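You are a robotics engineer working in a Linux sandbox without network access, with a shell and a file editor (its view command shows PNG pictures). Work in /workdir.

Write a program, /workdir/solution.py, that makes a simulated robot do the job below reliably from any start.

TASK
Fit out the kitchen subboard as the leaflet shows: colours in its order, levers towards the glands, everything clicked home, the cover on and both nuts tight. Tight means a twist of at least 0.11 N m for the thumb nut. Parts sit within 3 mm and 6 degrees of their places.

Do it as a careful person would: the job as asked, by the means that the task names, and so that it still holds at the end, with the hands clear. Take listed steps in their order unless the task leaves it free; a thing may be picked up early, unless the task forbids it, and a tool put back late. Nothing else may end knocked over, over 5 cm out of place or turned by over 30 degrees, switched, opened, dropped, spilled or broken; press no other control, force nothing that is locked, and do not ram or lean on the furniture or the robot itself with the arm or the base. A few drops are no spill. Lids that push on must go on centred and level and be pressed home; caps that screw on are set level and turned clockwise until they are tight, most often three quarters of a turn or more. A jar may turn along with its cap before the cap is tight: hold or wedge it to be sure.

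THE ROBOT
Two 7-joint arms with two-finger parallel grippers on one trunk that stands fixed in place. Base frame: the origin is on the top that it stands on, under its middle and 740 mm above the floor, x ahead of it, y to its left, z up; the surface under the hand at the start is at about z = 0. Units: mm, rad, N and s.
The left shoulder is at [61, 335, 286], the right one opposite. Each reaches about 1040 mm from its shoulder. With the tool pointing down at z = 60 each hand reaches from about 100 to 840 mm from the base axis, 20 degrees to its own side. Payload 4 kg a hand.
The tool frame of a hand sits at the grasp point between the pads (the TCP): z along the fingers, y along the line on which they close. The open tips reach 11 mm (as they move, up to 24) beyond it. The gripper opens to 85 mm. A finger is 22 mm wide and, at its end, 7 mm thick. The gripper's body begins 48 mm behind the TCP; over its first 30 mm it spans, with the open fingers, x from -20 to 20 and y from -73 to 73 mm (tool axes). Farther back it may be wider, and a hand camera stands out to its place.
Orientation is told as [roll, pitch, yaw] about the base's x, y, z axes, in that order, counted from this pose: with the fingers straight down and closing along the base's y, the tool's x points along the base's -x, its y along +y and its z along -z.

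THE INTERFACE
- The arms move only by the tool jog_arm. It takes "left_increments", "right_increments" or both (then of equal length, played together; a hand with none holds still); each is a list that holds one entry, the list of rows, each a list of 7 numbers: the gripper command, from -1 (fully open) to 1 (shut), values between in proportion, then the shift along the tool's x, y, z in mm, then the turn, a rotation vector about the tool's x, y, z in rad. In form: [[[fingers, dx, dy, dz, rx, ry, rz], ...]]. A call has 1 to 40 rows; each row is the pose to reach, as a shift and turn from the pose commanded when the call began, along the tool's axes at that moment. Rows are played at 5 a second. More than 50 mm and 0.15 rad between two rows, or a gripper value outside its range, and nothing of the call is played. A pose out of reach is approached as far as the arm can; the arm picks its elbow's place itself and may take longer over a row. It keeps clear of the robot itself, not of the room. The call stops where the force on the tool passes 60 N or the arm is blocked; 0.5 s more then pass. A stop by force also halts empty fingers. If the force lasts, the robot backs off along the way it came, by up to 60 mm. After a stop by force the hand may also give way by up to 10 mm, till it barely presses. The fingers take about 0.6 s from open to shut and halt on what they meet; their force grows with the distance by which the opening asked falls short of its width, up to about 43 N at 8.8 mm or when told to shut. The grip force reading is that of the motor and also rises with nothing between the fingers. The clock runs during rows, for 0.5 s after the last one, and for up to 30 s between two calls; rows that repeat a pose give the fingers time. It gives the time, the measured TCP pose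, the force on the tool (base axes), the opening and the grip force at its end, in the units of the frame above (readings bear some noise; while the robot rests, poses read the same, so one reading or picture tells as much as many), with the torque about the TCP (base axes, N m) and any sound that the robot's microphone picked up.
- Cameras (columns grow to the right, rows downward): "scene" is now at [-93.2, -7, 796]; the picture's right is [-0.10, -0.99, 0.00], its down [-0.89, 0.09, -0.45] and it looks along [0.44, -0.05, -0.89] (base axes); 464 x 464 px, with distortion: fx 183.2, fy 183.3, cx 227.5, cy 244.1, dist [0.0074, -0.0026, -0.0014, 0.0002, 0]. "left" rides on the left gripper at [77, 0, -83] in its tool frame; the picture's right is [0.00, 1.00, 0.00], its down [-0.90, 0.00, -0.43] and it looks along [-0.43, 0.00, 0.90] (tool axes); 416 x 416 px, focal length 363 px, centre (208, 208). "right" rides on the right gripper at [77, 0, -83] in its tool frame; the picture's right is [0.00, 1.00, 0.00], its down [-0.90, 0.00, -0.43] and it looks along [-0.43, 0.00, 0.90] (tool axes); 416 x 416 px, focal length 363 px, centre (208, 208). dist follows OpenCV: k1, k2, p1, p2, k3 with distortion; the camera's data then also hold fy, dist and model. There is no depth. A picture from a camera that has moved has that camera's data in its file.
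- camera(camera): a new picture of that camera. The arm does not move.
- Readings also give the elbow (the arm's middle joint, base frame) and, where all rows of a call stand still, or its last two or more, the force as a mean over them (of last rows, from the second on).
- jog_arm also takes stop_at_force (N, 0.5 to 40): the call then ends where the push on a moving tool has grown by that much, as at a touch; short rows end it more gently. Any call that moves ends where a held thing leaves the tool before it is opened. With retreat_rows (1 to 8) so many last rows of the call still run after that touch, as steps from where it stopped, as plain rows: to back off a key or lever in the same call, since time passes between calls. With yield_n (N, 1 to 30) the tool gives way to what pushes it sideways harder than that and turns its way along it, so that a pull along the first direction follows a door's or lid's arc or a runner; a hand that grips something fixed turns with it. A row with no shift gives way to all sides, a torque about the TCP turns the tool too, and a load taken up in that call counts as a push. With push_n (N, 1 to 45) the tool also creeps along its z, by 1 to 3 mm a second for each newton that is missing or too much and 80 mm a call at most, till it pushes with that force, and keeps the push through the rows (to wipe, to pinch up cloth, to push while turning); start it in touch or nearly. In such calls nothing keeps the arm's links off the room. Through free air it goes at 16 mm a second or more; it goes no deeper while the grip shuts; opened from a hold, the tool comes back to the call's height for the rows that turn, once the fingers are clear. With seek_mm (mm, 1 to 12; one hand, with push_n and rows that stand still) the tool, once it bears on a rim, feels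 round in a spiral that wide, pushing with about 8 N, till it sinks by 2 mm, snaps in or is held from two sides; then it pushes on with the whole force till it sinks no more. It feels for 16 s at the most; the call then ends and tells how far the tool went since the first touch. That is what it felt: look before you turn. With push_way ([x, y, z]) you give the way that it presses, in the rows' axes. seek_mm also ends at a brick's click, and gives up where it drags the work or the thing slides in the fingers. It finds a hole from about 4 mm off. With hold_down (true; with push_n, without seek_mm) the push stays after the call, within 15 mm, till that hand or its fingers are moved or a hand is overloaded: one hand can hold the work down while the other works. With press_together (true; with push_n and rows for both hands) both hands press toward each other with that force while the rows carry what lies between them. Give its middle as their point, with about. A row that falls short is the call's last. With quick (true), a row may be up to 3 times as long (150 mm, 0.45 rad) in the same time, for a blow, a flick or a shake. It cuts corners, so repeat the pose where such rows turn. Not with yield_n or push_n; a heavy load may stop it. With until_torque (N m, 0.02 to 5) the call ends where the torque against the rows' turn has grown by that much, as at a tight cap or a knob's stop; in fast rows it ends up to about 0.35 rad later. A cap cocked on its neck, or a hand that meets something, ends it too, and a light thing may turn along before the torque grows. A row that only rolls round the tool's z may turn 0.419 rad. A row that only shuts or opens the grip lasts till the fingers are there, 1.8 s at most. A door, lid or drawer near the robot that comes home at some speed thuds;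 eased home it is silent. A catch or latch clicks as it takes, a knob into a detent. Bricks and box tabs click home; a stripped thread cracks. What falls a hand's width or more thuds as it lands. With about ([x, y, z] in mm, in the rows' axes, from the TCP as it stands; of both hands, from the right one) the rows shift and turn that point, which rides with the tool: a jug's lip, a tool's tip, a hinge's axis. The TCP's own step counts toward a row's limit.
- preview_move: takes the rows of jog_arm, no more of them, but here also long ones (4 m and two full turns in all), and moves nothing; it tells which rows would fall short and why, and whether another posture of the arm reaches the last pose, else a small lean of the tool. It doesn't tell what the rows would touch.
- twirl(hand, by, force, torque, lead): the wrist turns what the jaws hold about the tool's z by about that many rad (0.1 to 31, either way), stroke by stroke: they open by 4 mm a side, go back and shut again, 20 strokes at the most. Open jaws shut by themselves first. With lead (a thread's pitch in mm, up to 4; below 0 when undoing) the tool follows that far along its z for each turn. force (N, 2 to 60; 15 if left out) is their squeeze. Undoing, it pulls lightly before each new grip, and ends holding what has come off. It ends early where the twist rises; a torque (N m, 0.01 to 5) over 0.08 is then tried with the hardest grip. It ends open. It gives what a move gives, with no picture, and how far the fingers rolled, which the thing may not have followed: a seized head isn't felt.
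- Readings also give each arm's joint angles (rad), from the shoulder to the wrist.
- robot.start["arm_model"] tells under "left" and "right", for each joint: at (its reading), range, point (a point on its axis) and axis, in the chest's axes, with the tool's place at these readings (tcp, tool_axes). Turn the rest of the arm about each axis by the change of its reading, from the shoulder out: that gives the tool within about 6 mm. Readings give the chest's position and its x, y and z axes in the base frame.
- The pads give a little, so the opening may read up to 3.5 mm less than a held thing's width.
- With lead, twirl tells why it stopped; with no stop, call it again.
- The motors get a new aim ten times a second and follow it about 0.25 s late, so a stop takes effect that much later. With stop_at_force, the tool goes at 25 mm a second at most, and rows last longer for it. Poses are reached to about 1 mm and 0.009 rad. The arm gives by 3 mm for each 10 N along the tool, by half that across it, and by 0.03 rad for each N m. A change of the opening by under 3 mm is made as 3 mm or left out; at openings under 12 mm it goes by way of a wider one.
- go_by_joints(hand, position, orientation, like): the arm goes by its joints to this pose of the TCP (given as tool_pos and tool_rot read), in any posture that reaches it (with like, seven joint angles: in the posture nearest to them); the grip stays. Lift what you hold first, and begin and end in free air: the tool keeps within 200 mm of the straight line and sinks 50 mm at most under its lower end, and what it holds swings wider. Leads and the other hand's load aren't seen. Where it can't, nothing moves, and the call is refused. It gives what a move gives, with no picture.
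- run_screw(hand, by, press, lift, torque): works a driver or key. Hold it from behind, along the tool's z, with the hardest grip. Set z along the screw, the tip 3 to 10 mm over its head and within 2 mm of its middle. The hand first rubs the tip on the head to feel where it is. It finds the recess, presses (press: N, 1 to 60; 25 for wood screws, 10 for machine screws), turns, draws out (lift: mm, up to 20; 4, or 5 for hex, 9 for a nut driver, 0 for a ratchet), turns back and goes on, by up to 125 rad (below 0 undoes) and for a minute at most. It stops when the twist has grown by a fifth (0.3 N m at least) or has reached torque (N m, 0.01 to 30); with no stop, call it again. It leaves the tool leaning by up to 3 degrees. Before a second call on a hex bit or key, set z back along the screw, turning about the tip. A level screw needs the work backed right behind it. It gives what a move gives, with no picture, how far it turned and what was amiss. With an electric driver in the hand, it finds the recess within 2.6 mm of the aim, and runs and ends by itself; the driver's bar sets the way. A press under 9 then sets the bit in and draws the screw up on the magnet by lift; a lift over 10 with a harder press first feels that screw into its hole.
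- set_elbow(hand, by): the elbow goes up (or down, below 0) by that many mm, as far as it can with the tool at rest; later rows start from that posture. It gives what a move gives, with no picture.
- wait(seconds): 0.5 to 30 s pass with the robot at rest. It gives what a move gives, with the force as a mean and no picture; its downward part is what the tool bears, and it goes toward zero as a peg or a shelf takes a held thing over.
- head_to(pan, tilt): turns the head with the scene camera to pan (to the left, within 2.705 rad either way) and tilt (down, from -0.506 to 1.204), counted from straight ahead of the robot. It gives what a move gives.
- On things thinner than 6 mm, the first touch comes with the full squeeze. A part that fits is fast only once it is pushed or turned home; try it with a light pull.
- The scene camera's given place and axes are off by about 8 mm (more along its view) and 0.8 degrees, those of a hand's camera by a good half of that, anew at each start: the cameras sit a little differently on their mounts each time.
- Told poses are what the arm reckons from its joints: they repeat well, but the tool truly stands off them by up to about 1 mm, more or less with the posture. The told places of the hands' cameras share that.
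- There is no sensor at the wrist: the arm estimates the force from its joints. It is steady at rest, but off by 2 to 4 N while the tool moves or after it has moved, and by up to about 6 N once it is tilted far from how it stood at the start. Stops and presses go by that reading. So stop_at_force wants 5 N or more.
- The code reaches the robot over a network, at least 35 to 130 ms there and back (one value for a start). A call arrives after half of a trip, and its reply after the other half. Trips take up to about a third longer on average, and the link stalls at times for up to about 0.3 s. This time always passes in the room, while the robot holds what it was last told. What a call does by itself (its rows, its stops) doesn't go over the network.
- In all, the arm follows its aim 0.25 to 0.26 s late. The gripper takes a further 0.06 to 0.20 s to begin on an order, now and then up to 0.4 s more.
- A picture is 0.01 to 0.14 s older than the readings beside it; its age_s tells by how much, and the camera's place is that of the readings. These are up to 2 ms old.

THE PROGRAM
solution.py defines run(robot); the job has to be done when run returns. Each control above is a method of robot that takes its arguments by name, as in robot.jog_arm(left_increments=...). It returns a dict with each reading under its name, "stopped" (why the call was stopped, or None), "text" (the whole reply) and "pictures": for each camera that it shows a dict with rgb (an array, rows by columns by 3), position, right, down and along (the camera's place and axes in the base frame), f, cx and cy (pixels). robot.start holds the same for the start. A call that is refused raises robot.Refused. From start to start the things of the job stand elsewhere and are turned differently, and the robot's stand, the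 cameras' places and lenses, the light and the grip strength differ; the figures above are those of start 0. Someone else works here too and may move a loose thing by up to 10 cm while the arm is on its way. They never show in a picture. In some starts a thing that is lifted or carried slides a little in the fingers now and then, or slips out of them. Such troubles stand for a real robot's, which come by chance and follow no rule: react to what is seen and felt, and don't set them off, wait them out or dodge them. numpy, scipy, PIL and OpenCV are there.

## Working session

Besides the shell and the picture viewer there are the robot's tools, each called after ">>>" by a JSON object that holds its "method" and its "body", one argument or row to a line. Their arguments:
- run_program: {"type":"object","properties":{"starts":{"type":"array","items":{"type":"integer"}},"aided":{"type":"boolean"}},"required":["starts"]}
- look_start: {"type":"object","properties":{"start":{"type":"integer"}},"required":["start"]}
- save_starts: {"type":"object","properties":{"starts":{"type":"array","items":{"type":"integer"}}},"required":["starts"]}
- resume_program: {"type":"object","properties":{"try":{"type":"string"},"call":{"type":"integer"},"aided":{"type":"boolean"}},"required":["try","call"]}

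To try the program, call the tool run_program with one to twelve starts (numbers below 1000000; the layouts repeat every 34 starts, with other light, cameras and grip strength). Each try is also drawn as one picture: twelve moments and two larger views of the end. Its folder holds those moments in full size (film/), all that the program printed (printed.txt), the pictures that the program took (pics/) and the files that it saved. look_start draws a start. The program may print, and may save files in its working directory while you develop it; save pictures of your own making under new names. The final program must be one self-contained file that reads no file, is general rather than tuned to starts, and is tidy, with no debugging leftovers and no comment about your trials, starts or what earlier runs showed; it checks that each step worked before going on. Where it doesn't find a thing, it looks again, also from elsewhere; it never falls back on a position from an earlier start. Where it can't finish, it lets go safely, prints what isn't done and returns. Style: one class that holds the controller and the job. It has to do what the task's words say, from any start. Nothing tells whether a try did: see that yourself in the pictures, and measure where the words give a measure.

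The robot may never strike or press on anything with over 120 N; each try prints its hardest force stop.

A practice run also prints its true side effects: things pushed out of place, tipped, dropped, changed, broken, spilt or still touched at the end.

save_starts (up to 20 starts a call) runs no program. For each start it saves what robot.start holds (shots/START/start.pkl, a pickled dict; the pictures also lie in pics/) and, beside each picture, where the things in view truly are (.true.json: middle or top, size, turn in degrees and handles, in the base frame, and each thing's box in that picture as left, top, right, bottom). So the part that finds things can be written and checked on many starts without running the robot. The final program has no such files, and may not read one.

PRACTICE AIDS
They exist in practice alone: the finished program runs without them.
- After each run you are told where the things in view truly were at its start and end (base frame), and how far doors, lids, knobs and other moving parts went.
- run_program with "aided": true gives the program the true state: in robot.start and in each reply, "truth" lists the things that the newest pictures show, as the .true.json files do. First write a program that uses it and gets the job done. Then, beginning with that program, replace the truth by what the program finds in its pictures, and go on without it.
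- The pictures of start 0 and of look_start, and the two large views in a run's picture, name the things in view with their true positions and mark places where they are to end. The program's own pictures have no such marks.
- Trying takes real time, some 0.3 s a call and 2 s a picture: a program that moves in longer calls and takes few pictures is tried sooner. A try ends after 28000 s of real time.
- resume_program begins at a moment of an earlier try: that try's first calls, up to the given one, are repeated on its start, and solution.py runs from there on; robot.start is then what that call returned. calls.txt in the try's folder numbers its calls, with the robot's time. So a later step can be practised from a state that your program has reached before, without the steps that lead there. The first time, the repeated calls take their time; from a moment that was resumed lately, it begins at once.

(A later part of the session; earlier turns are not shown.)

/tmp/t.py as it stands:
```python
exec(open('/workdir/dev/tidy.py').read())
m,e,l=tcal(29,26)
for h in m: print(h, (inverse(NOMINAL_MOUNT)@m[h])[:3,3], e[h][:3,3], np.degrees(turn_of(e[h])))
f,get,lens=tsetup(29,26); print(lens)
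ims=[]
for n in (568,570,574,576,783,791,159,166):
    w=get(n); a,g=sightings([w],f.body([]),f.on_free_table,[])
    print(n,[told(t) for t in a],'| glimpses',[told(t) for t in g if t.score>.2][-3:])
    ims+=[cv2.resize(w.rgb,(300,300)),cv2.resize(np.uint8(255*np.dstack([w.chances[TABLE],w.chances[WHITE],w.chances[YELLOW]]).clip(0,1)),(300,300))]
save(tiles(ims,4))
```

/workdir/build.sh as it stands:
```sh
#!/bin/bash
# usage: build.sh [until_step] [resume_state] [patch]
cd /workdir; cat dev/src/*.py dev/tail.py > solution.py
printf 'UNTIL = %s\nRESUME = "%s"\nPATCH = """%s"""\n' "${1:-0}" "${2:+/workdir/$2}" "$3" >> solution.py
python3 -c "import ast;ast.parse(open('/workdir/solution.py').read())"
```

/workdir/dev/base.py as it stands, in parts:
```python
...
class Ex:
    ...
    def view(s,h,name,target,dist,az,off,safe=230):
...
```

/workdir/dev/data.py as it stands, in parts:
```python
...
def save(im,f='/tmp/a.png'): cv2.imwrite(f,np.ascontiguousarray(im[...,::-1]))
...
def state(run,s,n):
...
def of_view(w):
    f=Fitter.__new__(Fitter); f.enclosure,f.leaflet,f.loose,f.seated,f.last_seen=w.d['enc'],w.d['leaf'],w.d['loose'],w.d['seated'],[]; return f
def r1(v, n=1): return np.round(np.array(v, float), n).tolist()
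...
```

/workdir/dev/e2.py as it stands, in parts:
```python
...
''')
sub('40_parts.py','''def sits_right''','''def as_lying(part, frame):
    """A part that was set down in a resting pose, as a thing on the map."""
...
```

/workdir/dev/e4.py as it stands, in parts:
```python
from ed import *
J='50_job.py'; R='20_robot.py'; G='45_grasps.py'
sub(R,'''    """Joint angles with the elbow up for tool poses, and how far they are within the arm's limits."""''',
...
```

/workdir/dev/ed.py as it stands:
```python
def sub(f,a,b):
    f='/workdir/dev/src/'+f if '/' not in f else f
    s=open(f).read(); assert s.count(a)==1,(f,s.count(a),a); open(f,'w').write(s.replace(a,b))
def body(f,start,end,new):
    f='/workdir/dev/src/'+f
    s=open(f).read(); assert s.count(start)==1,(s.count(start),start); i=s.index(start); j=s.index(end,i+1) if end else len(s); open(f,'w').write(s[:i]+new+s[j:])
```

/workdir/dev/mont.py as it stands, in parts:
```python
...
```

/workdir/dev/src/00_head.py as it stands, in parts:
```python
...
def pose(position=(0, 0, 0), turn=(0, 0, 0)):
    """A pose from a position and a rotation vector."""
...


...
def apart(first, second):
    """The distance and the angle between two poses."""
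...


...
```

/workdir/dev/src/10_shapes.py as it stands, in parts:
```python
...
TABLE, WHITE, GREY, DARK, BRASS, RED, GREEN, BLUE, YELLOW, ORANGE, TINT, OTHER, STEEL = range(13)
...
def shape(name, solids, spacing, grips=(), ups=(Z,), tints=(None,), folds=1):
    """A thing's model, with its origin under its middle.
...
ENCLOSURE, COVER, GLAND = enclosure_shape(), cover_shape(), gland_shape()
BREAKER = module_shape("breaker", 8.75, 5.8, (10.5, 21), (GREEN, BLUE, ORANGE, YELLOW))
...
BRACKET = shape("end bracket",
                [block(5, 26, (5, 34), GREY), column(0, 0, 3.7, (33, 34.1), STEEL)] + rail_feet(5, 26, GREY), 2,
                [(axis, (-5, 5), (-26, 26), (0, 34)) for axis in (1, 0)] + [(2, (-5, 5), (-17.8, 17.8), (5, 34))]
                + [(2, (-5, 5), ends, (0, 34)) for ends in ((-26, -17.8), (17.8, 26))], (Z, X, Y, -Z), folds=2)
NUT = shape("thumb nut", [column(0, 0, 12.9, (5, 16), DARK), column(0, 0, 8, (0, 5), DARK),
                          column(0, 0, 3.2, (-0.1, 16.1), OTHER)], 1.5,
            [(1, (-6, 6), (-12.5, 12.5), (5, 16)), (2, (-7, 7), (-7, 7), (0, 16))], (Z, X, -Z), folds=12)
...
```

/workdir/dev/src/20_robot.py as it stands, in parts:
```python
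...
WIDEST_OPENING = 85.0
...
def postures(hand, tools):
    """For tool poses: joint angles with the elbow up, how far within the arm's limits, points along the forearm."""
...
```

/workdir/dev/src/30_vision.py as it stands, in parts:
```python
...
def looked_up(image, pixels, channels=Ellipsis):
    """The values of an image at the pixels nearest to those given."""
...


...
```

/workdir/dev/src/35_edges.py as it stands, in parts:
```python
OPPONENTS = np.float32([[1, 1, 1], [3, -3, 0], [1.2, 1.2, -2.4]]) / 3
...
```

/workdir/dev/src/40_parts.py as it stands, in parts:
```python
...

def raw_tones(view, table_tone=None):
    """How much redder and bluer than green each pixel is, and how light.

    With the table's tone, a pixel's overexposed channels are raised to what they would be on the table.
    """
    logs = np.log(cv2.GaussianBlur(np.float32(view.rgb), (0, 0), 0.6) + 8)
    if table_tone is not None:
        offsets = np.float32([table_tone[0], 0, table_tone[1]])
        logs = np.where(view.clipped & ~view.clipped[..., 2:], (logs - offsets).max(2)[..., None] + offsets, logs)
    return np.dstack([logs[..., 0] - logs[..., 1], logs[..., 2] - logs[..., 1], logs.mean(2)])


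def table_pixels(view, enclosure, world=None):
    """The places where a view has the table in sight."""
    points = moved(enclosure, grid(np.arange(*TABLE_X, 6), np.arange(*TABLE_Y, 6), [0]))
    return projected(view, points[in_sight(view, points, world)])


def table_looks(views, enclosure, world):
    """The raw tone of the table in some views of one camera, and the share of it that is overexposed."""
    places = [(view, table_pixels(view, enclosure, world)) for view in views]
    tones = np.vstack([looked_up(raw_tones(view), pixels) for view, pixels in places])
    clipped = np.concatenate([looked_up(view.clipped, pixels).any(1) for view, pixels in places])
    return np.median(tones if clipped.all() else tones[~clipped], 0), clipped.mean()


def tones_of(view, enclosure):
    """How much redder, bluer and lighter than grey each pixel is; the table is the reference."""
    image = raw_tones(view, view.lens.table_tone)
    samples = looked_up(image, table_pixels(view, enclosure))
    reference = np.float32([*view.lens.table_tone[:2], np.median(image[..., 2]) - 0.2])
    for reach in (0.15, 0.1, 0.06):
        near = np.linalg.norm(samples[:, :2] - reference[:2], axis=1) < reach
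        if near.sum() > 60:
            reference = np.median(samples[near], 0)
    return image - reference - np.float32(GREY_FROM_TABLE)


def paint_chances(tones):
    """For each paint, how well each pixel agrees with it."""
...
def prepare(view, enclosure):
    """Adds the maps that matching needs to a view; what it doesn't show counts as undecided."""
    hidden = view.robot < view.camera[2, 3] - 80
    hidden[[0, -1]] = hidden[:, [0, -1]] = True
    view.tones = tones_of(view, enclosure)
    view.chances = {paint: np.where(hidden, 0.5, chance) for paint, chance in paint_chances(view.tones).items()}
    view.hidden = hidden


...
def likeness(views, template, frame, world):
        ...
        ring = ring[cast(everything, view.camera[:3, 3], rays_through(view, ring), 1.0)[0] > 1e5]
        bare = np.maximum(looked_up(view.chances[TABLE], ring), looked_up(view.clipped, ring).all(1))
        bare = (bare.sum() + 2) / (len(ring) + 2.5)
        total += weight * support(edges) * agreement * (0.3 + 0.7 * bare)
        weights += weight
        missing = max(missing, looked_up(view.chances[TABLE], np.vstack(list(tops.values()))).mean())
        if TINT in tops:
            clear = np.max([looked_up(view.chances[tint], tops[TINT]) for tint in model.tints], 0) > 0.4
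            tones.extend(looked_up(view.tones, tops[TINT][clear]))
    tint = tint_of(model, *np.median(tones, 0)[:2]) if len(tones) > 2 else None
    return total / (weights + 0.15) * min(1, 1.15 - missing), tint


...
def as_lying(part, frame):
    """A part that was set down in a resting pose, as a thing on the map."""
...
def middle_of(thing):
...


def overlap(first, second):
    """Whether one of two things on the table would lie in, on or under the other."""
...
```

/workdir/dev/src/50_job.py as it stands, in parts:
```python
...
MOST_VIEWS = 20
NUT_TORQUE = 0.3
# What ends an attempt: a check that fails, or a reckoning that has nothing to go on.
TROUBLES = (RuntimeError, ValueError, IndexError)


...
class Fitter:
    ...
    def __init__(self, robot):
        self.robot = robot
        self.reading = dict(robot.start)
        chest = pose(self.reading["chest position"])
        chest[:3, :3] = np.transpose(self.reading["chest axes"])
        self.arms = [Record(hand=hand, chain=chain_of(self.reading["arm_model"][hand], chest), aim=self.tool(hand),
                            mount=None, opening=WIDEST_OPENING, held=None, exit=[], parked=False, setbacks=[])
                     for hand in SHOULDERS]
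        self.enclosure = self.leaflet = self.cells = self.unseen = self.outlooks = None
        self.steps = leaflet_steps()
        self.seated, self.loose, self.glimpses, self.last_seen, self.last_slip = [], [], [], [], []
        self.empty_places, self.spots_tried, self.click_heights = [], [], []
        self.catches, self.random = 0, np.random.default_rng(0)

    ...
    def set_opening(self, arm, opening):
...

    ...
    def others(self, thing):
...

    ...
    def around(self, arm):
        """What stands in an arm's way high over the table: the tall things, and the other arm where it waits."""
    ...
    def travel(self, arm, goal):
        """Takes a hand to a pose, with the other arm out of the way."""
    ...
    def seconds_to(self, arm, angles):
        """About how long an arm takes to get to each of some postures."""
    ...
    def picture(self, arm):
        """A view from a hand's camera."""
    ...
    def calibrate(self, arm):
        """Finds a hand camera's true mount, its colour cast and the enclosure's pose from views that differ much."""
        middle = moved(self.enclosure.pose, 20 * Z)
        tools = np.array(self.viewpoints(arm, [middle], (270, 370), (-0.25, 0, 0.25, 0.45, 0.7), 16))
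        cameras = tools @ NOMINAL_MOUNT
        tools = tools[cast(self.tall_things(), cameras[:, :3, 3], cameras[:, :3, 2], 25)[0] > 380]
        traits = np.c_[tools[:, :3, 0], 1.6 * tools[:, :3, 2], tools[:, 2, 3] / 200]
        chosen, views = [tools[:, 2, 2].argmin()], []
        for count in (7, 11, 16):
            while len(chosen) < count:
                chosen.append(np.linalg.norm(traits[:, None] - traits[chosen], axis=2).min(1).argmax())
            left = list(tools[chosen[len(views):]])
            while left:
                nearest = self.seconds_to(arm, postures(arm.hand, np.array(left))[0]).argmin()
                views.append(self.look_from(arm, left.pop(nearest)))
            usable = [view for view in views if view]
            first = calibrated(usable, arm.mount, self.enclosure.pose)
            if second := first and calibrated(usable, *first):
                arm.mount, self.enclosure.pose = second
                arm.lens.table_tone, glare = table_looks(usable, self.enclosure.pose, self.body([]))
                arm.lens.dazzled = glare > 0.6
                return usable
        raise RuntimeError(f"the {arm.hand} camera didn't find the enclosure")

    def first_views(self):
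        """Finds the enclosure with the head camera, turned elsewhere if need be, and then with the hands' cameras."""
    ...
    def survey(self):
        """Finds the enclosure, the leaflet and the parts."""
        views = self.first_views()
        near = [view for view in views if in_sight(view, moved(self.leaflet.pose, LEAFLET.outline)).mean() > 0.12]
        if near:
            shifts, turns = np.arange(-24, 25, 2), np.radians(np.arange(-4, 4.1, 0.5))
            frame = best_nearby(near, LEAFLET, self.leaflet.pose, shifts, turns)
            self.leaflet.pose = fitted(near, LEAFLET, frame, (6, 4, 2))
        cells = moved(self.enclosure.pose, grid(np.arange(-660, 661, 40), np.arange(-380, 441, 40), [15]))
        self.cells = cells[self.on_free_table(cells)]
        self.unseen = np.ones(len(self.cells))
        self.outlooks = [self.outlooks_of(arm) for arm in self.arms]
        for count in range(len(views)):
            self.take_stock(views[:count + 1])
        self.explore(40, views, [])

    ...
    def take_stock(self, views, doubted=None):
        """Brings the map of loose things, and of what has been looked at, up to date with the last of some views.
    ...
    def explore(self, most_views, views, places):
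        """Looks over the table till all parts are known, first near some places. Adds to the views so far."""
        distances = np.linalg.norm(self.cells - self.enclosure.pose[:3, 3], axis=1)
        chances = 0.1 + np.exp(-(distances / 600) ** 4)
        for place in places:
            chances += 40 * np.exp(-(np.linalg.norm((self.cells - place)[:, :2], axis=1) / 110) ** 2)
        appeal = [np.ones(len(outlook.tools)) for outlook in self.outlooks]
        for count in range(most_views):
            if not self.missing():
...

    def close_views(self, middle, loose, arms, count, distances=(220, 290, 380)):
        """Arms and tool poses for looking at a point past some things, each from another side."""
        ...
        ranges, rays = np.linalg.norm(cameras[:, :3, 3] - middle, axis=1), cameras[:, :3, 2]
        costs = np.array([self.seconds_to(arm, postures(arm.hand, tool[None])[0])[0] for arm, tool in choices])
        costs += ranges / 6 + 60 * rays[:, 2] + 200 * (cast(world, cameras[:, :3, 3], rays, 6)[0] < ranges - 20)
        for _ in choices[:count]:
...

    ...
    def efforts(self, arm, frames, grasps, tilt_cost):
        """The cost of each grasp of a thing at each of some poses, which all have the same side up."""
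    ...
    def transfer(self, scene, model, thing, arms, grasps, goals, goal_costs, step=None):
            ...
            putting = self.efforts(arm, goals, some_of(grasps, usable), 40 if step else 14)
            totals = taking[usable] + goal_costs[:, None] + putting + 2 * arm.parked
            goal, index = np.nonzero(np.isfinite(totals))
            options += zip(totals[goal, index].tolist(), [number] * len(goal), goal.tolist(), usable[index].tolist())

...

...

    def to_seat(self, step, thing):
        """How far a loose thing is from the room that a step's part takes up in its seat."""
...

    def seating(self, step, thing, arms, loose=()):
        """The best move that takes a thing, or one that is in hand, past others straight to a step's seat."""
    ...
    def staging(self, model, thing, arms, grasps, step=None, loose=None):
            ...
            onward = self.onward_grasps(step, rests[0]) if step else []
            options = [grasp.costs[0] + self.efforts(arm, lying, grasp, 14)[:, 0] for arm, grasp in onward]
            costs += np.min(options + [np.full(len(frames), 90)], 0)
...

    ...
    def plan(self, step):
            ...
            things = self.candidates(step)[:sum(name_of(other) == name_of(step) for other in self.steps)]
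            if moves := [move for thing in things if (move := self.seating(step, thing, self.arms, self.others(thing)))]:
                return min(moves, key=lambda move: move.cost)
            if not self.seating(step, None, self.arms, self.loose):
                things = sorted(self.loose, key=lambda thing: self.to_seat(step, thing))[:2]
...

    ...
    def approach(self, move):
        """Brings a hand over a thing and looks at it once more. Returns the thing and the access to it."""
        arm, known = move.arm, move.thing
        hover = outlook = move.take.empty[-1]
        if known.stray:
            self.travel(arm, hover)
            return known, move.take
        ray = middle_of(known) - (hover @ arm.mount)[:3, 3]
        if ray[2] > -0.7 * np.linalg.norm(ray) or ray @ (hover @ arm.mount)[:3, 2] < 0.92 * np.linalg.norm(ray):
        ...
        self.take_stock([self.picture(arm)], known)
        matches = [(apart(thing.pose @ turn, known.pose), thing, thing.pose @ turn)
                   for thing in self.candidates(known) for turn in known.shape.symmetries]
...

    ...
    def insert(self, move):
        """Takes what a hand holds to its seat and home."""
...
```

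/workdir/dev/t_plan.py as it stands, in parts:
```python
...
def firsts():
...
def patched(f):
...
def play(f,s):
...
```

View /tmp/a.png

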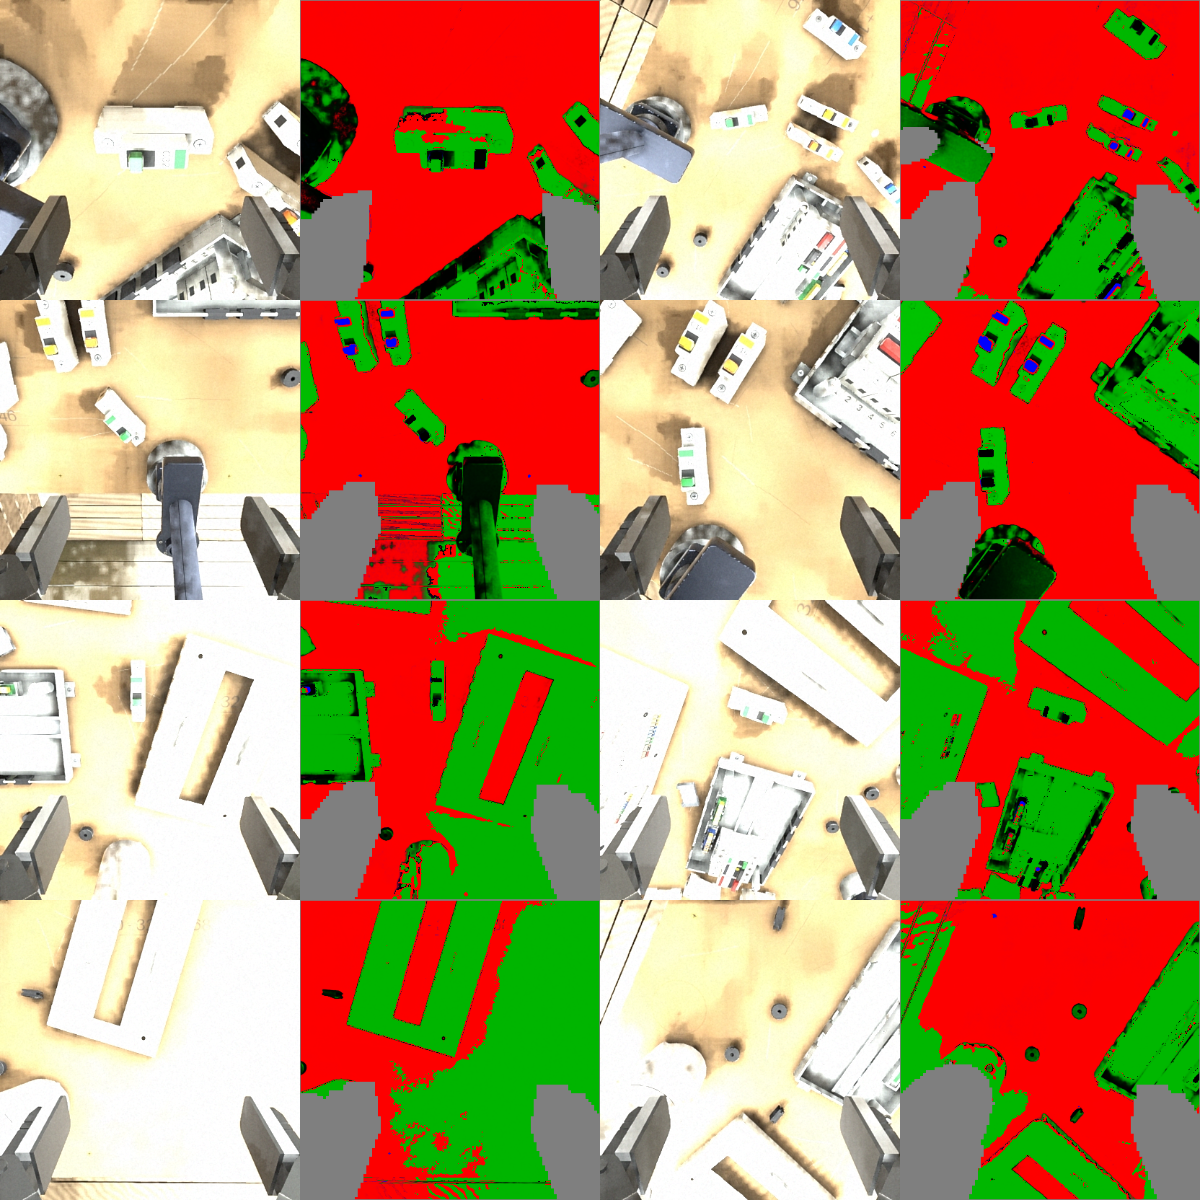

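```bash
cd /workdir; export OMP_NUM_THREADS=1; cat > /tmp/e.py <<'E'
import sys; sys.path.insert(0,'/workdir/dev')
from ed import *
body('40_parts.py','def raw_tones(view, table_tone=None):','def table_pixels(','''def restored(view):
    """A picture with its overexposed channels raised to what they would be on the table, as far as blue tells."""
    ratios = np.exp(np.float32([view.lens.table_tone[0], 0, view.lens.table_tone[1]]))
    levels = ((view.rgb + np.float32(8)) / ratios).max(2, keepdims=True)
    return np.where(view.clipped & ~view.clipped[..., 2:], levels * ratios - 8, view.rgb)


def raw_tones(rgb):
    """How much redder and bluer than green each pixel is, and how light."""
    logs = np.log(cv2.GaussianBlur(np.float32(rgb), (0, 0), 0.6) + 8)
    return np.dstack([logs[..., 0] - logs[..., 1], logs[..., 2] - logs[..., 1], logs.mean(2)])


''')
sub('40_parts.py','looked_up(raw_tones(view), pixels)','looked_up(raw_tones(view.rgb), pixels)')
sub('40_parts.py','raw_tones(view, view.lens.table_tone)','raw_tones(restored(view))')
sub('40_parts.py','''    view.chances = {paint: np.where(hidden, 0.5, chance) for paint, chance in paint_chances(view.tones).items()}
    view.hidden = hidden
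''','''    chances = paint_chances(view.tones)
    chances[WHITE][view.clipped.all(2)] = 1
    view.chances = {paint: np.where(hidden, 0.5, chance) for paint, chance in chances.items()}
    view.hidden = hidden
    if view.lens.dazzled:
        view.colours = restored(view) @ OPPONENTS.T
''')
sub('40_parts.py','''            tones.extend(looked_up(view.tones, tops[TINT][clear]))
''','''            clear &= ~(looked_up(view.clipped[..., 0], tops[TINT]) & view.lens.dazzled & (model is BREAKER))
            tones.extend(looked_up(view.tones, tops[TINT][clear]))
''')
E
python3 /tmp/e.py; sed -i 's/(568,570,574,576,783,791,159,166)/(568,570,574,576,781,783,787,791,57,159,166,764)/' /tmp/t.py;  time python3 /tmp/t.py | sed 's/\.0\b//g;s/, /,/g;s/|.*//' | tail -12
```

```text
568 ['green breaker@[104.2,84.2,37.9] yaw-50 up[0,-0,1] s0.44'] 
570 ['breaker@[218.9,157.9,38] yaw-84 up[0,-0,1] s0.60','green breaker@[104.9,84.3,38] yaw-51 up[0,0,1] s0.50','blue breaker@[162.6,252.1,38] yaw-93 up[0,0,1] s0.50','thumb nut@[158.7,-158.7,8.1] yaw22 up[-0,-0,1] s0.56','breaker@[227.1,109.5,38] yaw-87 up[-0,-0,1] s0.49','blue breaker@[366.6,107.8,38] yaw69 up[0,0,1] s0.36'] 
574 ['green breaker@[103.8,84.6,38] yaw-50 up[0,-0,1] s0.57','breaker@[217.7,157.9,38] yaw-84 up[-0,-0,1] s0.52','breaker@[225.9,110,38] yaw-86 up[0,0,1] s0.46','thumb nut@[157.4,-158,8.1] yaw18 up[-0,0,1] s0.51','end bracket@[-69.9,-95.4,17] yaw178 up[0,0,1] s0.45'] 
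576 ['breaker@[217.1,157.4,38] yaw-84 up[-0,0,1] s0.56','breaker@[225.6,109.6,38] yaw-86 up[0,0,1] s0.55','green breaker@[104.2,84.1,38] yaw-50 up[0,-0,1] s0.55','end bracket@[189.6,263.9,5] yaw-114 up[1,-0,0] s0.37'] 
781 ['green breaker@[386.5,-359.6,38] yaw-91 up[0,0,1] s0.43'] 
783 ['cover@[306.3,-477.7,23] yaw163 up[-0,0,1] s0.50','thumb nut@[125.5,-260.1,8.1] yaw9 up[0,-0,1] s0.52','green breaker@[386.1,-360.4,38] yaw-88 up[-0,0,1] s0.48'] 
787 ['end bracket@[452,-141.4,5] yaw157 up[1,-0,-0] s0.57','thumb nut@[155.9,-159.6,8.1] yaw8 up[0,-0,1] s0.58'] 
791 ['green breaker@[387.9,-359.4,38] yaw-90 up[0,-0,1] s0.51','end bracket@[438.6,-436.5,5] yaw65 up[1,-0,-0] s0.51','end bracket@[451.5,-141,5] yaw112 up[1,-0,0] s0.46','end bracket@[315.7,-400.2,5] yaw107 up[1,0,-0] s0.39','gland@[237.2,-126.2,14] yaw22 up[1,-0,-0] s0.33'] 
57 ['cover@[306.3,-477.9,23] yaw164 up[-0,-0,1] s0.56','gland@[421.4,-275.1,5.5] yaw-171 up[-0,1,0] s0.44','thumb nut@[256,-329.2,8.1] yaw24 up[0,0,1] s0.41'] 
159 ['cover@[280.2,-468.6,23] yaw164 up[0,0,1] s0.42','gland@[249.4,-314.7,10] yaw76 up[0,-0,1] s0.41'] 
166 ['thumb nut@[127,-259,8.1] yaw7 up[0,0,1] s0.57','gland@[86.4,-44.8,10] yaw108 up[-0,0,1] s0.54','thumb nut@[157.5,-159.3,8.1] yaw-1 up[0,-0,1] s0.52','end bracket@[338.8,-457.3,5] yaw168 up[1,-0,-0] s0.36','gland@[253.3,-318.2,10] yaw83 up[-0,0,-1] s0.27'] 
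764 [] 
real	0m40.987s
user	0m34.769s
sys	0m6.203s
```

```bash
cd /workdir; export OMP_NUM_THREADS=1; cat > /tmp/e.py <<'E'
import sys; sys.path.insert(0,'/workdir/dev')
from ed import *
J='50_job.py'
sub(J,'''                arm.mount, self.enclosure.pose = second
                arm.lens.table_tone, glare = table_looks(usable, self.enclosure.pose, self.body([]))
                arm.lens.dazzled = glare > 0.6
''','''                arm.mount, enclosure = second
                arm.lens.table_tone, glare = table_looks(usable, enclosure, self.body([]))
                arm.lens.dazzled = glare > MOST_GLARE
                if arm is self.arms[0] or not arm.lens.dazzled:
                    self.enclosure.pose = enclosure
''')
sub(J,'''NUT_TORQUE = 0.3
''','''NUT_TORQUE = 0.3
# A camera that overexposes more than this share of the table is dazzled, and the other one is preferred.
MOST_GLARE = 0.45
''')
sub(J,'''        views = self.first_views()
''','''        views = self.first_views()
        views = [view for view in views if not view.lens.dazzled] or views
''')
sub(J,'''        appeal = [np.ones(len(outlook.tools)) for outlook in self.outlooks]
''','''        appeal = [np.full(len(outlook.tools), 0.1 if outlook.arm.lens.dazzled else 1.0) for outlook in self.outlooks]
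''')
sub(J,'''        costs = np.array([self.seconds_to(arm, postures(arm.hand, tool[None])[0])[0] for arm, tool in choices])
''','''        costs = np.array([self.seconds_to(arm, postures(arm.hand, tool[None])[0])[0] + 130 * arm.lens.dazzled
                          for arm, tool in choices])
''')
sub(J,'putting + 2 * arm.parked\n','putting + 2 * arm.parked + 20 * arm.lens.dazzled\n')
sub(J,'''        arm, known = move.arm, move.thing
        hover = outlook = move.take.empty[-1]
''','''        arm, known, hover = move.arm, move.thing, move.take.empty[-1]
''')
body(J,'''        ray = middle_of(known) - (hover @ arm.mount)[:3, 3]''','''        matches = [(apart(''','''        viewer, outlook, camera = arm, hover, hover @ arm.mount
        ray = (middle_of(known) - camera[:3, 3]) / math.dist(middle_of(known), camera[:3, 3])
        if arm.lens.dazzled or ray[2] > -0.7 or ray @ camera[:3, 2] < 0.92:
            viewers = self.arms if arm.lens.dazzled else [arm]
            viewer, outlook = next(self.close_views(middle_of(known), self.others(known), viewers, 1), (arm, hover))
        self.set_opening(viewer, WIDEST_OPENING)
        self.travel(viewer, outlook)
        self.take_stock([self.picture(viewer)], known)
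''')
sub(J,'''            if moves := [move for thing in things if (move := self.seating(step, thing, self.arms, self.others(thing)))]:
                return min(moves, key=lambda move: move.cost)
''','''            moves = (self.seating(step, thing, self.arms, self.others(thing)) for thing in things)
            if move := min(filter(None, moves), key=lambda move: move.cost, default=None):
                return move
''')
sub(J,'''        options = [grasp.costs[0] + self.efforts(''' if False else '''    def to_seat(self, step, thing):''','''    def to_seat(self, step, thing):''')
E
python3 /tmp/e.py; cat dev/src/*.py | awk 'length>120'; python3 dev/unused.py; cat dev/t_plan.py | head -40; grep -n "washed_out\|Record(camera\|clipped" dev/src/*.py | cut -c1-150
```

```text
unused global run
unused method __init__
2369 lines
from data import *
def firsts():
    out={}
    for D in sorted(glob.glob('/workdir/runs/0*_start*')):
        r,s=int(D.split('/')[-1][:3]),int(D.split('start')[1]); F=sorted(glob.glob(D+'/state*.pkl'))
        if r>=15 and F and os.path.exists(D+'/log.txt') and 'SURVEY' in open(D+'/log.txt').read() and int(F[0][-8:-4])<170: out[s%34]=(r,s,int(F[0][-8:-4]))
    return out
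def patched(f):
    for o in f.loose: o.stray=getattr(o,'stray',False)
    f.random=np.random.default_rng(0); f.empty_places=[]; f.spots_tried=[]; f.swing=lambda arm,tool:goto(f,arm,tool); return f
def goto(f,arm,tool):
    r=f.route(arm,tool); q=r[-1]; sh,el,wr,t=limbs(arm.chain,q); arm.aim=tool
    f.reading.update({arm.hand+'_joint angles':q,arm.hand+'_elbow':el,arm.hand+'_tool_pos':tool[:3,3],arm.hand+'_tool_rot':Rotation.from_matrix((tool@TOOL_DOWN)[:3,:3]).as_euler('xyz')}); arm.parked=False
    return len(r)-2
tl=lambda t:round(math.degrees(math.acos(min(1,-t[2,2]))))
def play(f,s):
    out=[]; t00=time.time(); n=0
    while f.steps and ''.join(out).count('FAIL')<5:
        st=f.steps[0]; tag=' '+str(20-len(f.steps))
        for k in range(7):
            t0=time.time()
            if not f.candidates(st): out.append(tag+'none'); break
            try:
                m=f.plan(st); a=m.arm; n+=1
                a.opening=85; f.travel(a,m.take.empty[-1]); goto(f,a,m.take.loaded[-1]); a.held=Record(shape=m.thing.shape,width=m.width,pose=inverse(m.grasp)); f.travel(a,m.put.loaded[-1]); a.held=None; goto(f,a,m.put.empty[-1])
            except RuntimeError as e:
                out.append(f'{tag}FAIL({str(e)[:12]})'); tag=''
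                for a in f.arms: a.held=None
                if 'no clear' in str(e): continue
                break
            odd=name_of(m.thing)!=name_of(st) or m.rough or k>1 or time.time()-t0>9 or (m.step and tl(m.put.tool)>20)
            if odd: out.append(f"{tag}[{k}{a.hand[0]}{'R' * m.rough}{'' if name_of(m.thing)==name_of(st) else 'NB'} w{m.width} {tl(m.take.tool)}>{tl(m.put.tool)}"+(f" {time.time()-t0:.0f}s" if time.time()-t0>9 else '')+"]"); tag=''
            if m.step: f.loose=[t for t in f.loose if t is not m.thing]; break
            m.thing.pose=pose((-12 if m.rough else -2)*Z)@m.put.frame
        else: out.append('LOOP')
        f.seated.append(Record(shape=st.shape,tint=st.tint,pose=f.enclosure.pose@st.seat)); f.steps.pop(0)
    print('start',s,f'{time.time()-t00:.0f}s {n}moves',''.join(out),flush=True)
if __name__=='__main__':
  A=firsts()
  for s in map(int,sys.argv[1:]):
dev/src/30_vision.py:17:    clipped = cv2.GaussianBlur(rgb, (0, 0), 0.6) > 246
dev/src/30_vision.py:18:    return Record(camera=camera, focal=focal, centre=centre, rgb=rgb, size=np.array(rgb.shape[1::-1]),
dev/src/30_vision.py:19:                  clipped=clipped, washed_out=cv2.erode(np.uint8(clipped.all(2)), None) > 0)
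dev/src/35_edges.py:69:    shown &= (lengths * ranges[seen] > 0.35 * view.focal[0]) & ~looked_up(view.washed_out, pixels)
dev/src/40_parts.py:17:    return np.where(view.clipped & ~view.clipped[..., 2:], levels * ratios - 8, view.rgb)
dev/src/40_parts.py:36:    clipped = np.concatenate([looked_up(view.clipped, pixels).any(1) for view, pixels in places])
dev/src/40_parts.py:37:    return np.median(tones if clipped.all() else tones[~clipped], 0), clipped.mean()
dev/src/40_parts.py:72:    chances[WHITE][view.clipped.all(2)] = 1
dev/src/40_parts.py:102:    sky = Record(camera=pose(3000 * Z) @ TOOL_DOWN, focal=np.full(2, 3000.0), centre=np.full(2, 500.0),
dev/src/40_parts.py:103:                 size=np.full(2, 1000), robot=NO_ROBOT, washed_out=np.zeros((1, 1), bool))
dev/src/40_parts.py:195:        bare = np.maximum(looked_up(view.chances[TABLE], ring), looked_up(view.clipped, ring).all(1))
dev/src/40_parts.py:202:            clear &= ~(looked_up(view.clipped[..., 0], tops[TINT]) & view.lens.dazzled & (model is BREAKER))
dev/src/50_job.py:425:            view = Record(camera=tool @ arm.mount, robot=NO_ROBOT, **vars(arm.lens))
```

>>> {"method": "save_starts", "body": {
  "starts": [60,94,128,162,340,341,342,343,344,345,346,347,348,349,350,351,352,353,354,355]
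}}

```text
shots/60: start.pkl, pics/000_scene.true.json, pics/000_right.true.json, pics/000_left.true.json
shots/94: start.pkl, pics/000_scene.true.json, pics/000_right.true.json, pics/000_left.true.json
shots/128: start.pkl, pics/000_scene.true.json, pics/000_right.true.json, pics/000_left.true.json
shots/162: start.pkl, pics/000_scene.true.json, pics/000_right.true.json, pics/000_left.true.json
shots/340: start.pkl, pics/000_scene.true.json, pics/000_right.true.json, pics/000_left.true.json
shots/341: start.pkl, pics/000_scene.true.json, pics/000_right.true.json, pics/000_left.true.json
shots/342: start.pkl, pics/000_scene.true.json, pics/000_right.true.json, pics/000_left.true.json
shots/343: start.pkl, pics/000_scene.true.json, pics/000_right.true.json, pics/000_left.true.json
shots/344: start.pkl, pics/000_scene.true.json, pics/000_right.true.json, pics/000_left.true.json
shots/345: start.pkl, pics/000_scene.true.json, pics/000_right.true.json, pics/000_left.true.json
shots/346: start.pkl, pics/000_scene.true.json, pics/000_right.true.json, pics/000_left.true.json
shots/347: start.pkl, pics/000_scene.true.json, pics/000_right.true.json, pics/000_left.true.json
shots/348: start.pkl, pics/000_scene.true.json, pics/000_right.true.json, pics/000_left.true.json
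shots/349: start.pkl, pics/000_scene.true.json, pics/000_right.true.json, pics/000_left.true.json
shots/350: start.pkl, pics/000_scene.true.json, pics/000_right.true.json, pics/000_left.true.json
shots/351: start.pkl, pics/000_scene.true.json, pics/000_right.true.json, pics/000_left.true.json
shots/352: start.pkl, pics/000_scene.true.json, pics/000_right.true.json, pics/000_left.true.json
shots/353: start.pkl, pics/000_scene.true.json, pics/000_right.true.json, pics/000_left.true.json
shots/354: start.pkl, pics/000_scene.true.json, pics/000_right.true.json, pics/000_left.true.json
shots/355: start.pkl, pics/000_scene.true.json, pics/000_right.true.json, pics/000_left.true.json
```

```bash
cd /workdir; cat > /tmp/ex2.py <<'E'
import glob,cv2,numpy as np,os
for d in sorted(glob.glob('/workdir/shots/*'),key=lambda d:int(d.split('/')[-1])):
    s=d.split('/')[-1]; o=[]
    for h in ('scene','left','right'):
        im=cv2.imread(f'{d}/pics/000_{h}.png'); o.append(f"{int(np.median(im[...,1]))}/{int(100*(im.max(2)>246).mean())}")
    print(s,' '.join(o),end=' | ')
E
python3 /tmp/ex2.py; python3 dev/mont.py 6 200 0 runs/029_start26/pics/000_{scene,left,right}.png shots/60/pics/000_{scene,left,right}.png shots/94/pics/000_{scene,left,right}.png shots/128/pics/000_{scene,left,right}.png
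```

```text
0 118/0 114/0 105/0 | 1 123/1 129/4 113/0 | 2 130/0 98/0 121/0 | 3 118/0 116/3 108/0 | 4 92/0 99/0 133/0 | 5 106/0 106/0 94/0 | 6 115/0 113/0 141/3 | 7 147/4 136/2 102/0 | 8 117/1 96/0 114/0 | 9 136/5 111/0 117/0 | 10 157/15 103/0 139/0 | 11 131/0 109/0 129/0 | 12 98/0 109/0 110/0 | 13 114/0 95/0 102/0 | 14 108/0 92/0 121/0 | 15 122/0 118/1 171/23 | 16 114/0 122/10 129/3 | 17 109/0 121/0 101/0 | 18 137/0 129/0 144/0 | 19 127/2 124/0 135/0 | 60 114/0 91/0 119/0 | 94 134/3 103/0 132/0 | 128 136/0 110/2 117/0 | 162 137/0 131/3 143/6 | 340 128/3 99/0 109/0 | 341 112/0 125/4 136/0 | 342 147/0 132/6 135/0 | 343 94/0 78/0 110/0 | 344 120/0 96/0 116/0 | 345 123/0 110/0 106/0 | 346 110/0 104/0 148/4 | 347 142/4 127/0 137/0 | 348 113/0 72/0 116/0 | 349 110/0 100/0 113/0 | 350 102/0 86/0 109/0 | 351 136/0 118/0 143/0 | 352 101/0 81/0 114/0 | 353 106/0 89/0 109/0 | 354 133/3 131/1 135/1 | 355 132/2 122/1 138/0 | 
```

View /tmp/a.png

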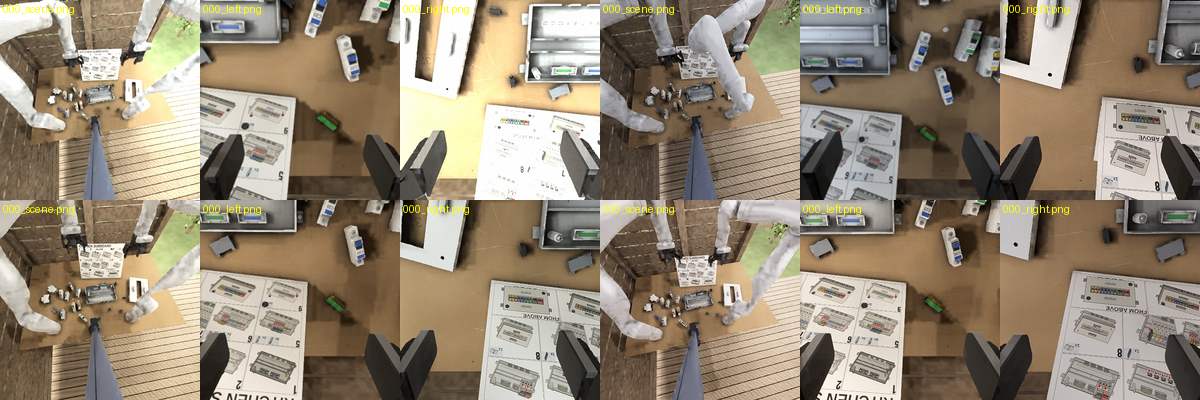

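```bash
cd /workdir; export OMP_NUM_THREADS=1; cat > /tmp/e.py <<'E'
import sys; sys.path.insert(0,'/workdir/dev')
from ed import *
sub('30_vision.py','''    return Record(camera=camera, focal=focal, centre=centre, rgb=rgb, size=np.array(rgb.shape[1::-1]),
                  clipped=clipped, washed_out=cv2.erode(np.uint8(clipped.all(2)), None) > 0)
''','''    washed_out = (cv2.erode(np.uint8(clipped.all(2)), None) > 0) & (clipped.any(2).mean() > 0.3)
    return Record(camera=camera, focal=focal, centre=centre, rgb=rgb, size=np.array(rgb.shape[1::-1]),
                  clipped=clipped, washed_out=washed_out)
''')
body('40_parts.py','def restored(view):','def raw_tones(','''def restored(view):
    """A dazzled camera's picture with the overexposed table given back its colour, as far as the blue tells."""
    if not view.lens.dazzled:
        return np.float32(view.rgb)
    seen, ratios = view.rgb + np.float32(8), np.exp(np.float32([view.lens.table_tone[0], 0, view.lens.table_tone[1]]))
    table = (seen / ratios).max(2, keepdims=True) * ratios
    fits = (view.clipped | (seen > 0.85 * table)).all(2) & ~view.clipped[..., 2]
    return np.where(view.clipped & fits[..., None], table, seen) - 8


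''')
sub('40_parts.py','chances[WHITE][view.clipped.all(2)] = 1','chances[WHITE][view.washed_out] = 1')
sub('40_parts.py','''    view.hidden = hidden
    if view.lens.dazzled:
        view.colours = restored(view) @ OPPONENTS.T
''','''    view.hidden, view.colours = hidden, restored(view) @ OPPONENTS.T
''')
sub('40_parts.py','''        bare = np.maximum(looked_up(view.chances[TABLE], ring), looked_up(view.clipped, ring).all(1))
        bare = (bare.sum() + 2) / (len(ring) + 2.5)
''','''        bare = (looked_up(view.chances[TABLE] + view.washed_out, ring).sum() + 2) / (len(ring) + 2.5)
''')
sub('40_parts.py','''            clear &= ~(looked_up(view.clipped[..., 0], tops[TINT]) & view.lens.dazzled & (model is BREAKER))
''','''            if view.lens.dazzled and model is BREAKER:  # overexposed orange looks yellow
                clear &= ~looked_up(view.clipped[..., 0], tops[TINT])
''')
sub('40_parts.py','''        bare = (looked_up(view.chances[TABLE] + view.washed_out, ring).sum() + 2) / (len(ring) + 2.5)
''','''        bare = (sum(looked_up(image, ring).sum() for image in (view.chances[TABLE], view.washed_out)) + 2)
        bare /= len(ring) + 2.5
''')
sub('40_parts.py','''        bare = (sum(looked_up(image, ring).sum() for image in (view.chances[TABLE], view.washed_out)) + 2)
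        bare /= len(ring) + 2.5
''','''        around = np.maximum(looked_up(view.chances[TABLE], ring), looked_up(view.washed_out, ring))
        bare = (around.sum() + 2) / (len(ring) + 2.5)
''')
E
python3 /tmp/e.py; cat dev/src/*.py | awk 'length>120'; (python3 /tmp/t.py | sed 's/\.0\b//g;s/, /,/g;s/|.*//;s/ up\[[-0-9,]*\]//g' | tail -12) & 
cat > dev/t_block.py <<'E'
from t_plan import *
def put(f,t,x,y,yaw):
    t.pose=f.enclosure.pose@pose((x,y,0),math.radians(yaw)*Z); t.template=as_lying(t,t.pose).template
A=firsts()
for lay,kind,x,y,yaw in [(1,GLAND,-24,-103,215),(1,BREAKER,0,-101,90),(0,NUT,21,-104,0),(3,GLAND,63,-97,0),(2,BRACKET,-50,-97,90)]:
    f=patched(state(*A[lay]))
    for a in f.arms: a.lens.dazzled=False
    for k in ('last_seen','last_slip','glimpses'): setattr(f,k,[])
    t=[t for t in f.loose if t.shape is kind][-1]; put(f,t,x,y,yaw)
    f.loose=[o for o in f.loose if o is t or not overlap(o,t)]
    f.steps=f.steps[2:6]; print(kind.name,[round(f.to_seat(s,t),1) for s in f.steps]); play(f,lay)
E
cd dev; time python3 t_block.py; wait
```

```text
568 ['green breaker@[104.2,84.2,37.9] yaw-50 s0.42'] 
570 ['breaker@[218.9,158,38] yaw-84 s0.59','breaker@[227.2,109.7,38] yaw-87 s0.51','thumb nut@[158.7,-158.7,8.1] yaw22 s0.56','blue breaker@[162.6,252.1,38] yaw-94 s0.48','green breaker@[105.2,84.2,38] yaw-51 s0.46','blue breaker@[366.6,107.8,38] yaw70 s0.35'] 
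574 ['green breaker@[103.8,84.7,38] yaw-50 s0.54','breaker@[217.9,157.9,38] yaw-84 s0.50','breaker@[226,110,38] yaw-86 s0.46','thumb nut@[157.4,-158,8.1] yaw18 s0.51','end bracket@[-70,-94.7,17] yaw178 s0.40'] 
576 ['breaker@[217,157.4,38] yaw-84 s0.54','breaker@[225.8,109.6,38] yaw-86 s0.54','green breaker@[104.3,84.1,38] yaw-50 s0.49'] 
781 ['gland@[397.1,-360.1,5.5] yaw-0 s0.46','gland@[358.5,-356.2,10] yaw90 s0.40'] 
783 ['cover@[306.3,-477.6,23] yaw163 s0.46','thumb nut@[125.5,-260.1,8.1] yaw9 s0.52','green breaker@[386.1,-360.4,38] yaw-88 s0.45'] 
787 ['thumb nut@[155.9,-159.6,8.1] yaw8 s0.58','end bracket@[450.9,-141.3,5] yaw8 s0.48','end bracket@[403.8,-356.3,17.1] yaw92 s0.37','gland@[370.4,-375.5,5.5] yaw180 s0.34'] 
791 ['green breaker@[387.9,-359.5,38] yaw-90 s0.45','end bracket@[438.6,-436.5,5] yaw67 s0.49','end bracket@[451.6,-141,5] yaw101 s0.47','gland@[232.6,-25.8,10] yaw91 s0.48','end bracket@[324.6,-402.7,5] yaw-137 s0.42','end bracket@[238.8,-371.2,26] yaw74 s0.37'] 
57 ['cover@[306.3,-477.9,23] yaw164 s0.55','gland@[421.4,-275.1,5.5] yaw-171 s0.44','gland@[248.3,-323.5,5.5] yaw-48 s0.40'] 
159 ['end bracket@[168.2,-503.7,5] yaw-31 s0.47','gland@[249.3,-314.9,10] yaw76 s0.42'] 
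166 ['thumb nut@[127,-259,8.1] yaw7 s0.57','gland@[86.4,-44.8,10] yaw108 s0.54','thumb nut@[157.5,-159.3,8.1] yaw-1 s0.52','end bracket@[331.6,-454.5,5] yaw-171 s0.37','gland@[253.3,-318.2,10] yaw83 s0.27'] 
764 [] 
gland [np.float64(12.3), np.float64(-1.6), np.float64(16.4), np.float64(51.0)]
start 1 56s 5moves  17[0lR w31 0>0 49s]
breaker [np.float64(6.5), np.float64(-1.8), np.float64(-1.8), np.float64(6.5)]
start 1 27s 9moves  17[0rNB w18 8>8] 19[2r w11 7>7][3l w11 38>52][4l w11 0>0]
thumb nut [np.float64(57.1), np.float64(15.1), np.float64(-2.2), np.float64(15.1)]
start 0 7s 5moves  18[0lNB w25 0>0]
gland [np.float64(98.0), np.float64(56.0), np.float64(14.0), np.float64(-1.6)]
start 3 30s 6moves  18[0l w28 0>0 10s]
end bracket [np.float64(31.0), np.float64(73.0), np.float64(32.0), np.float64(150.0)]
start 2 0s 0moves  16none 17none 18none 19none
real	2m1.551s
user	2m34.720s
sys	0m6.906s
```

```bash
cd /workdir; cp -r dev/src dev/src_bak6; ./build.sh; python3 - <<'E'
from PIL import Image
im=Image.new('RGB',(1260,840))
for k,s in enumerate((20,22,23,24,25,27)):
    import glob
    fs=sorted(glob.glob(f'/workdir/runs/029_start{s}/pics/*t.png'),key=lambda f:int(f.split('/')[-1].split('_')[0]))
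    print(s,len(fs),fs[-1].split('/')[-1])
    im.paste(Image.open(fs[-1]).convert('RGB'),((k%3)*420,(k//3)*420))
im.save('/tmp/b.png')
E
```

```text
20 174 862_left.png
22 154 792_left.png
23 160 770_right.png
24 180 888_left.png
25 175 835_right.png
27 153 726_right.png
```

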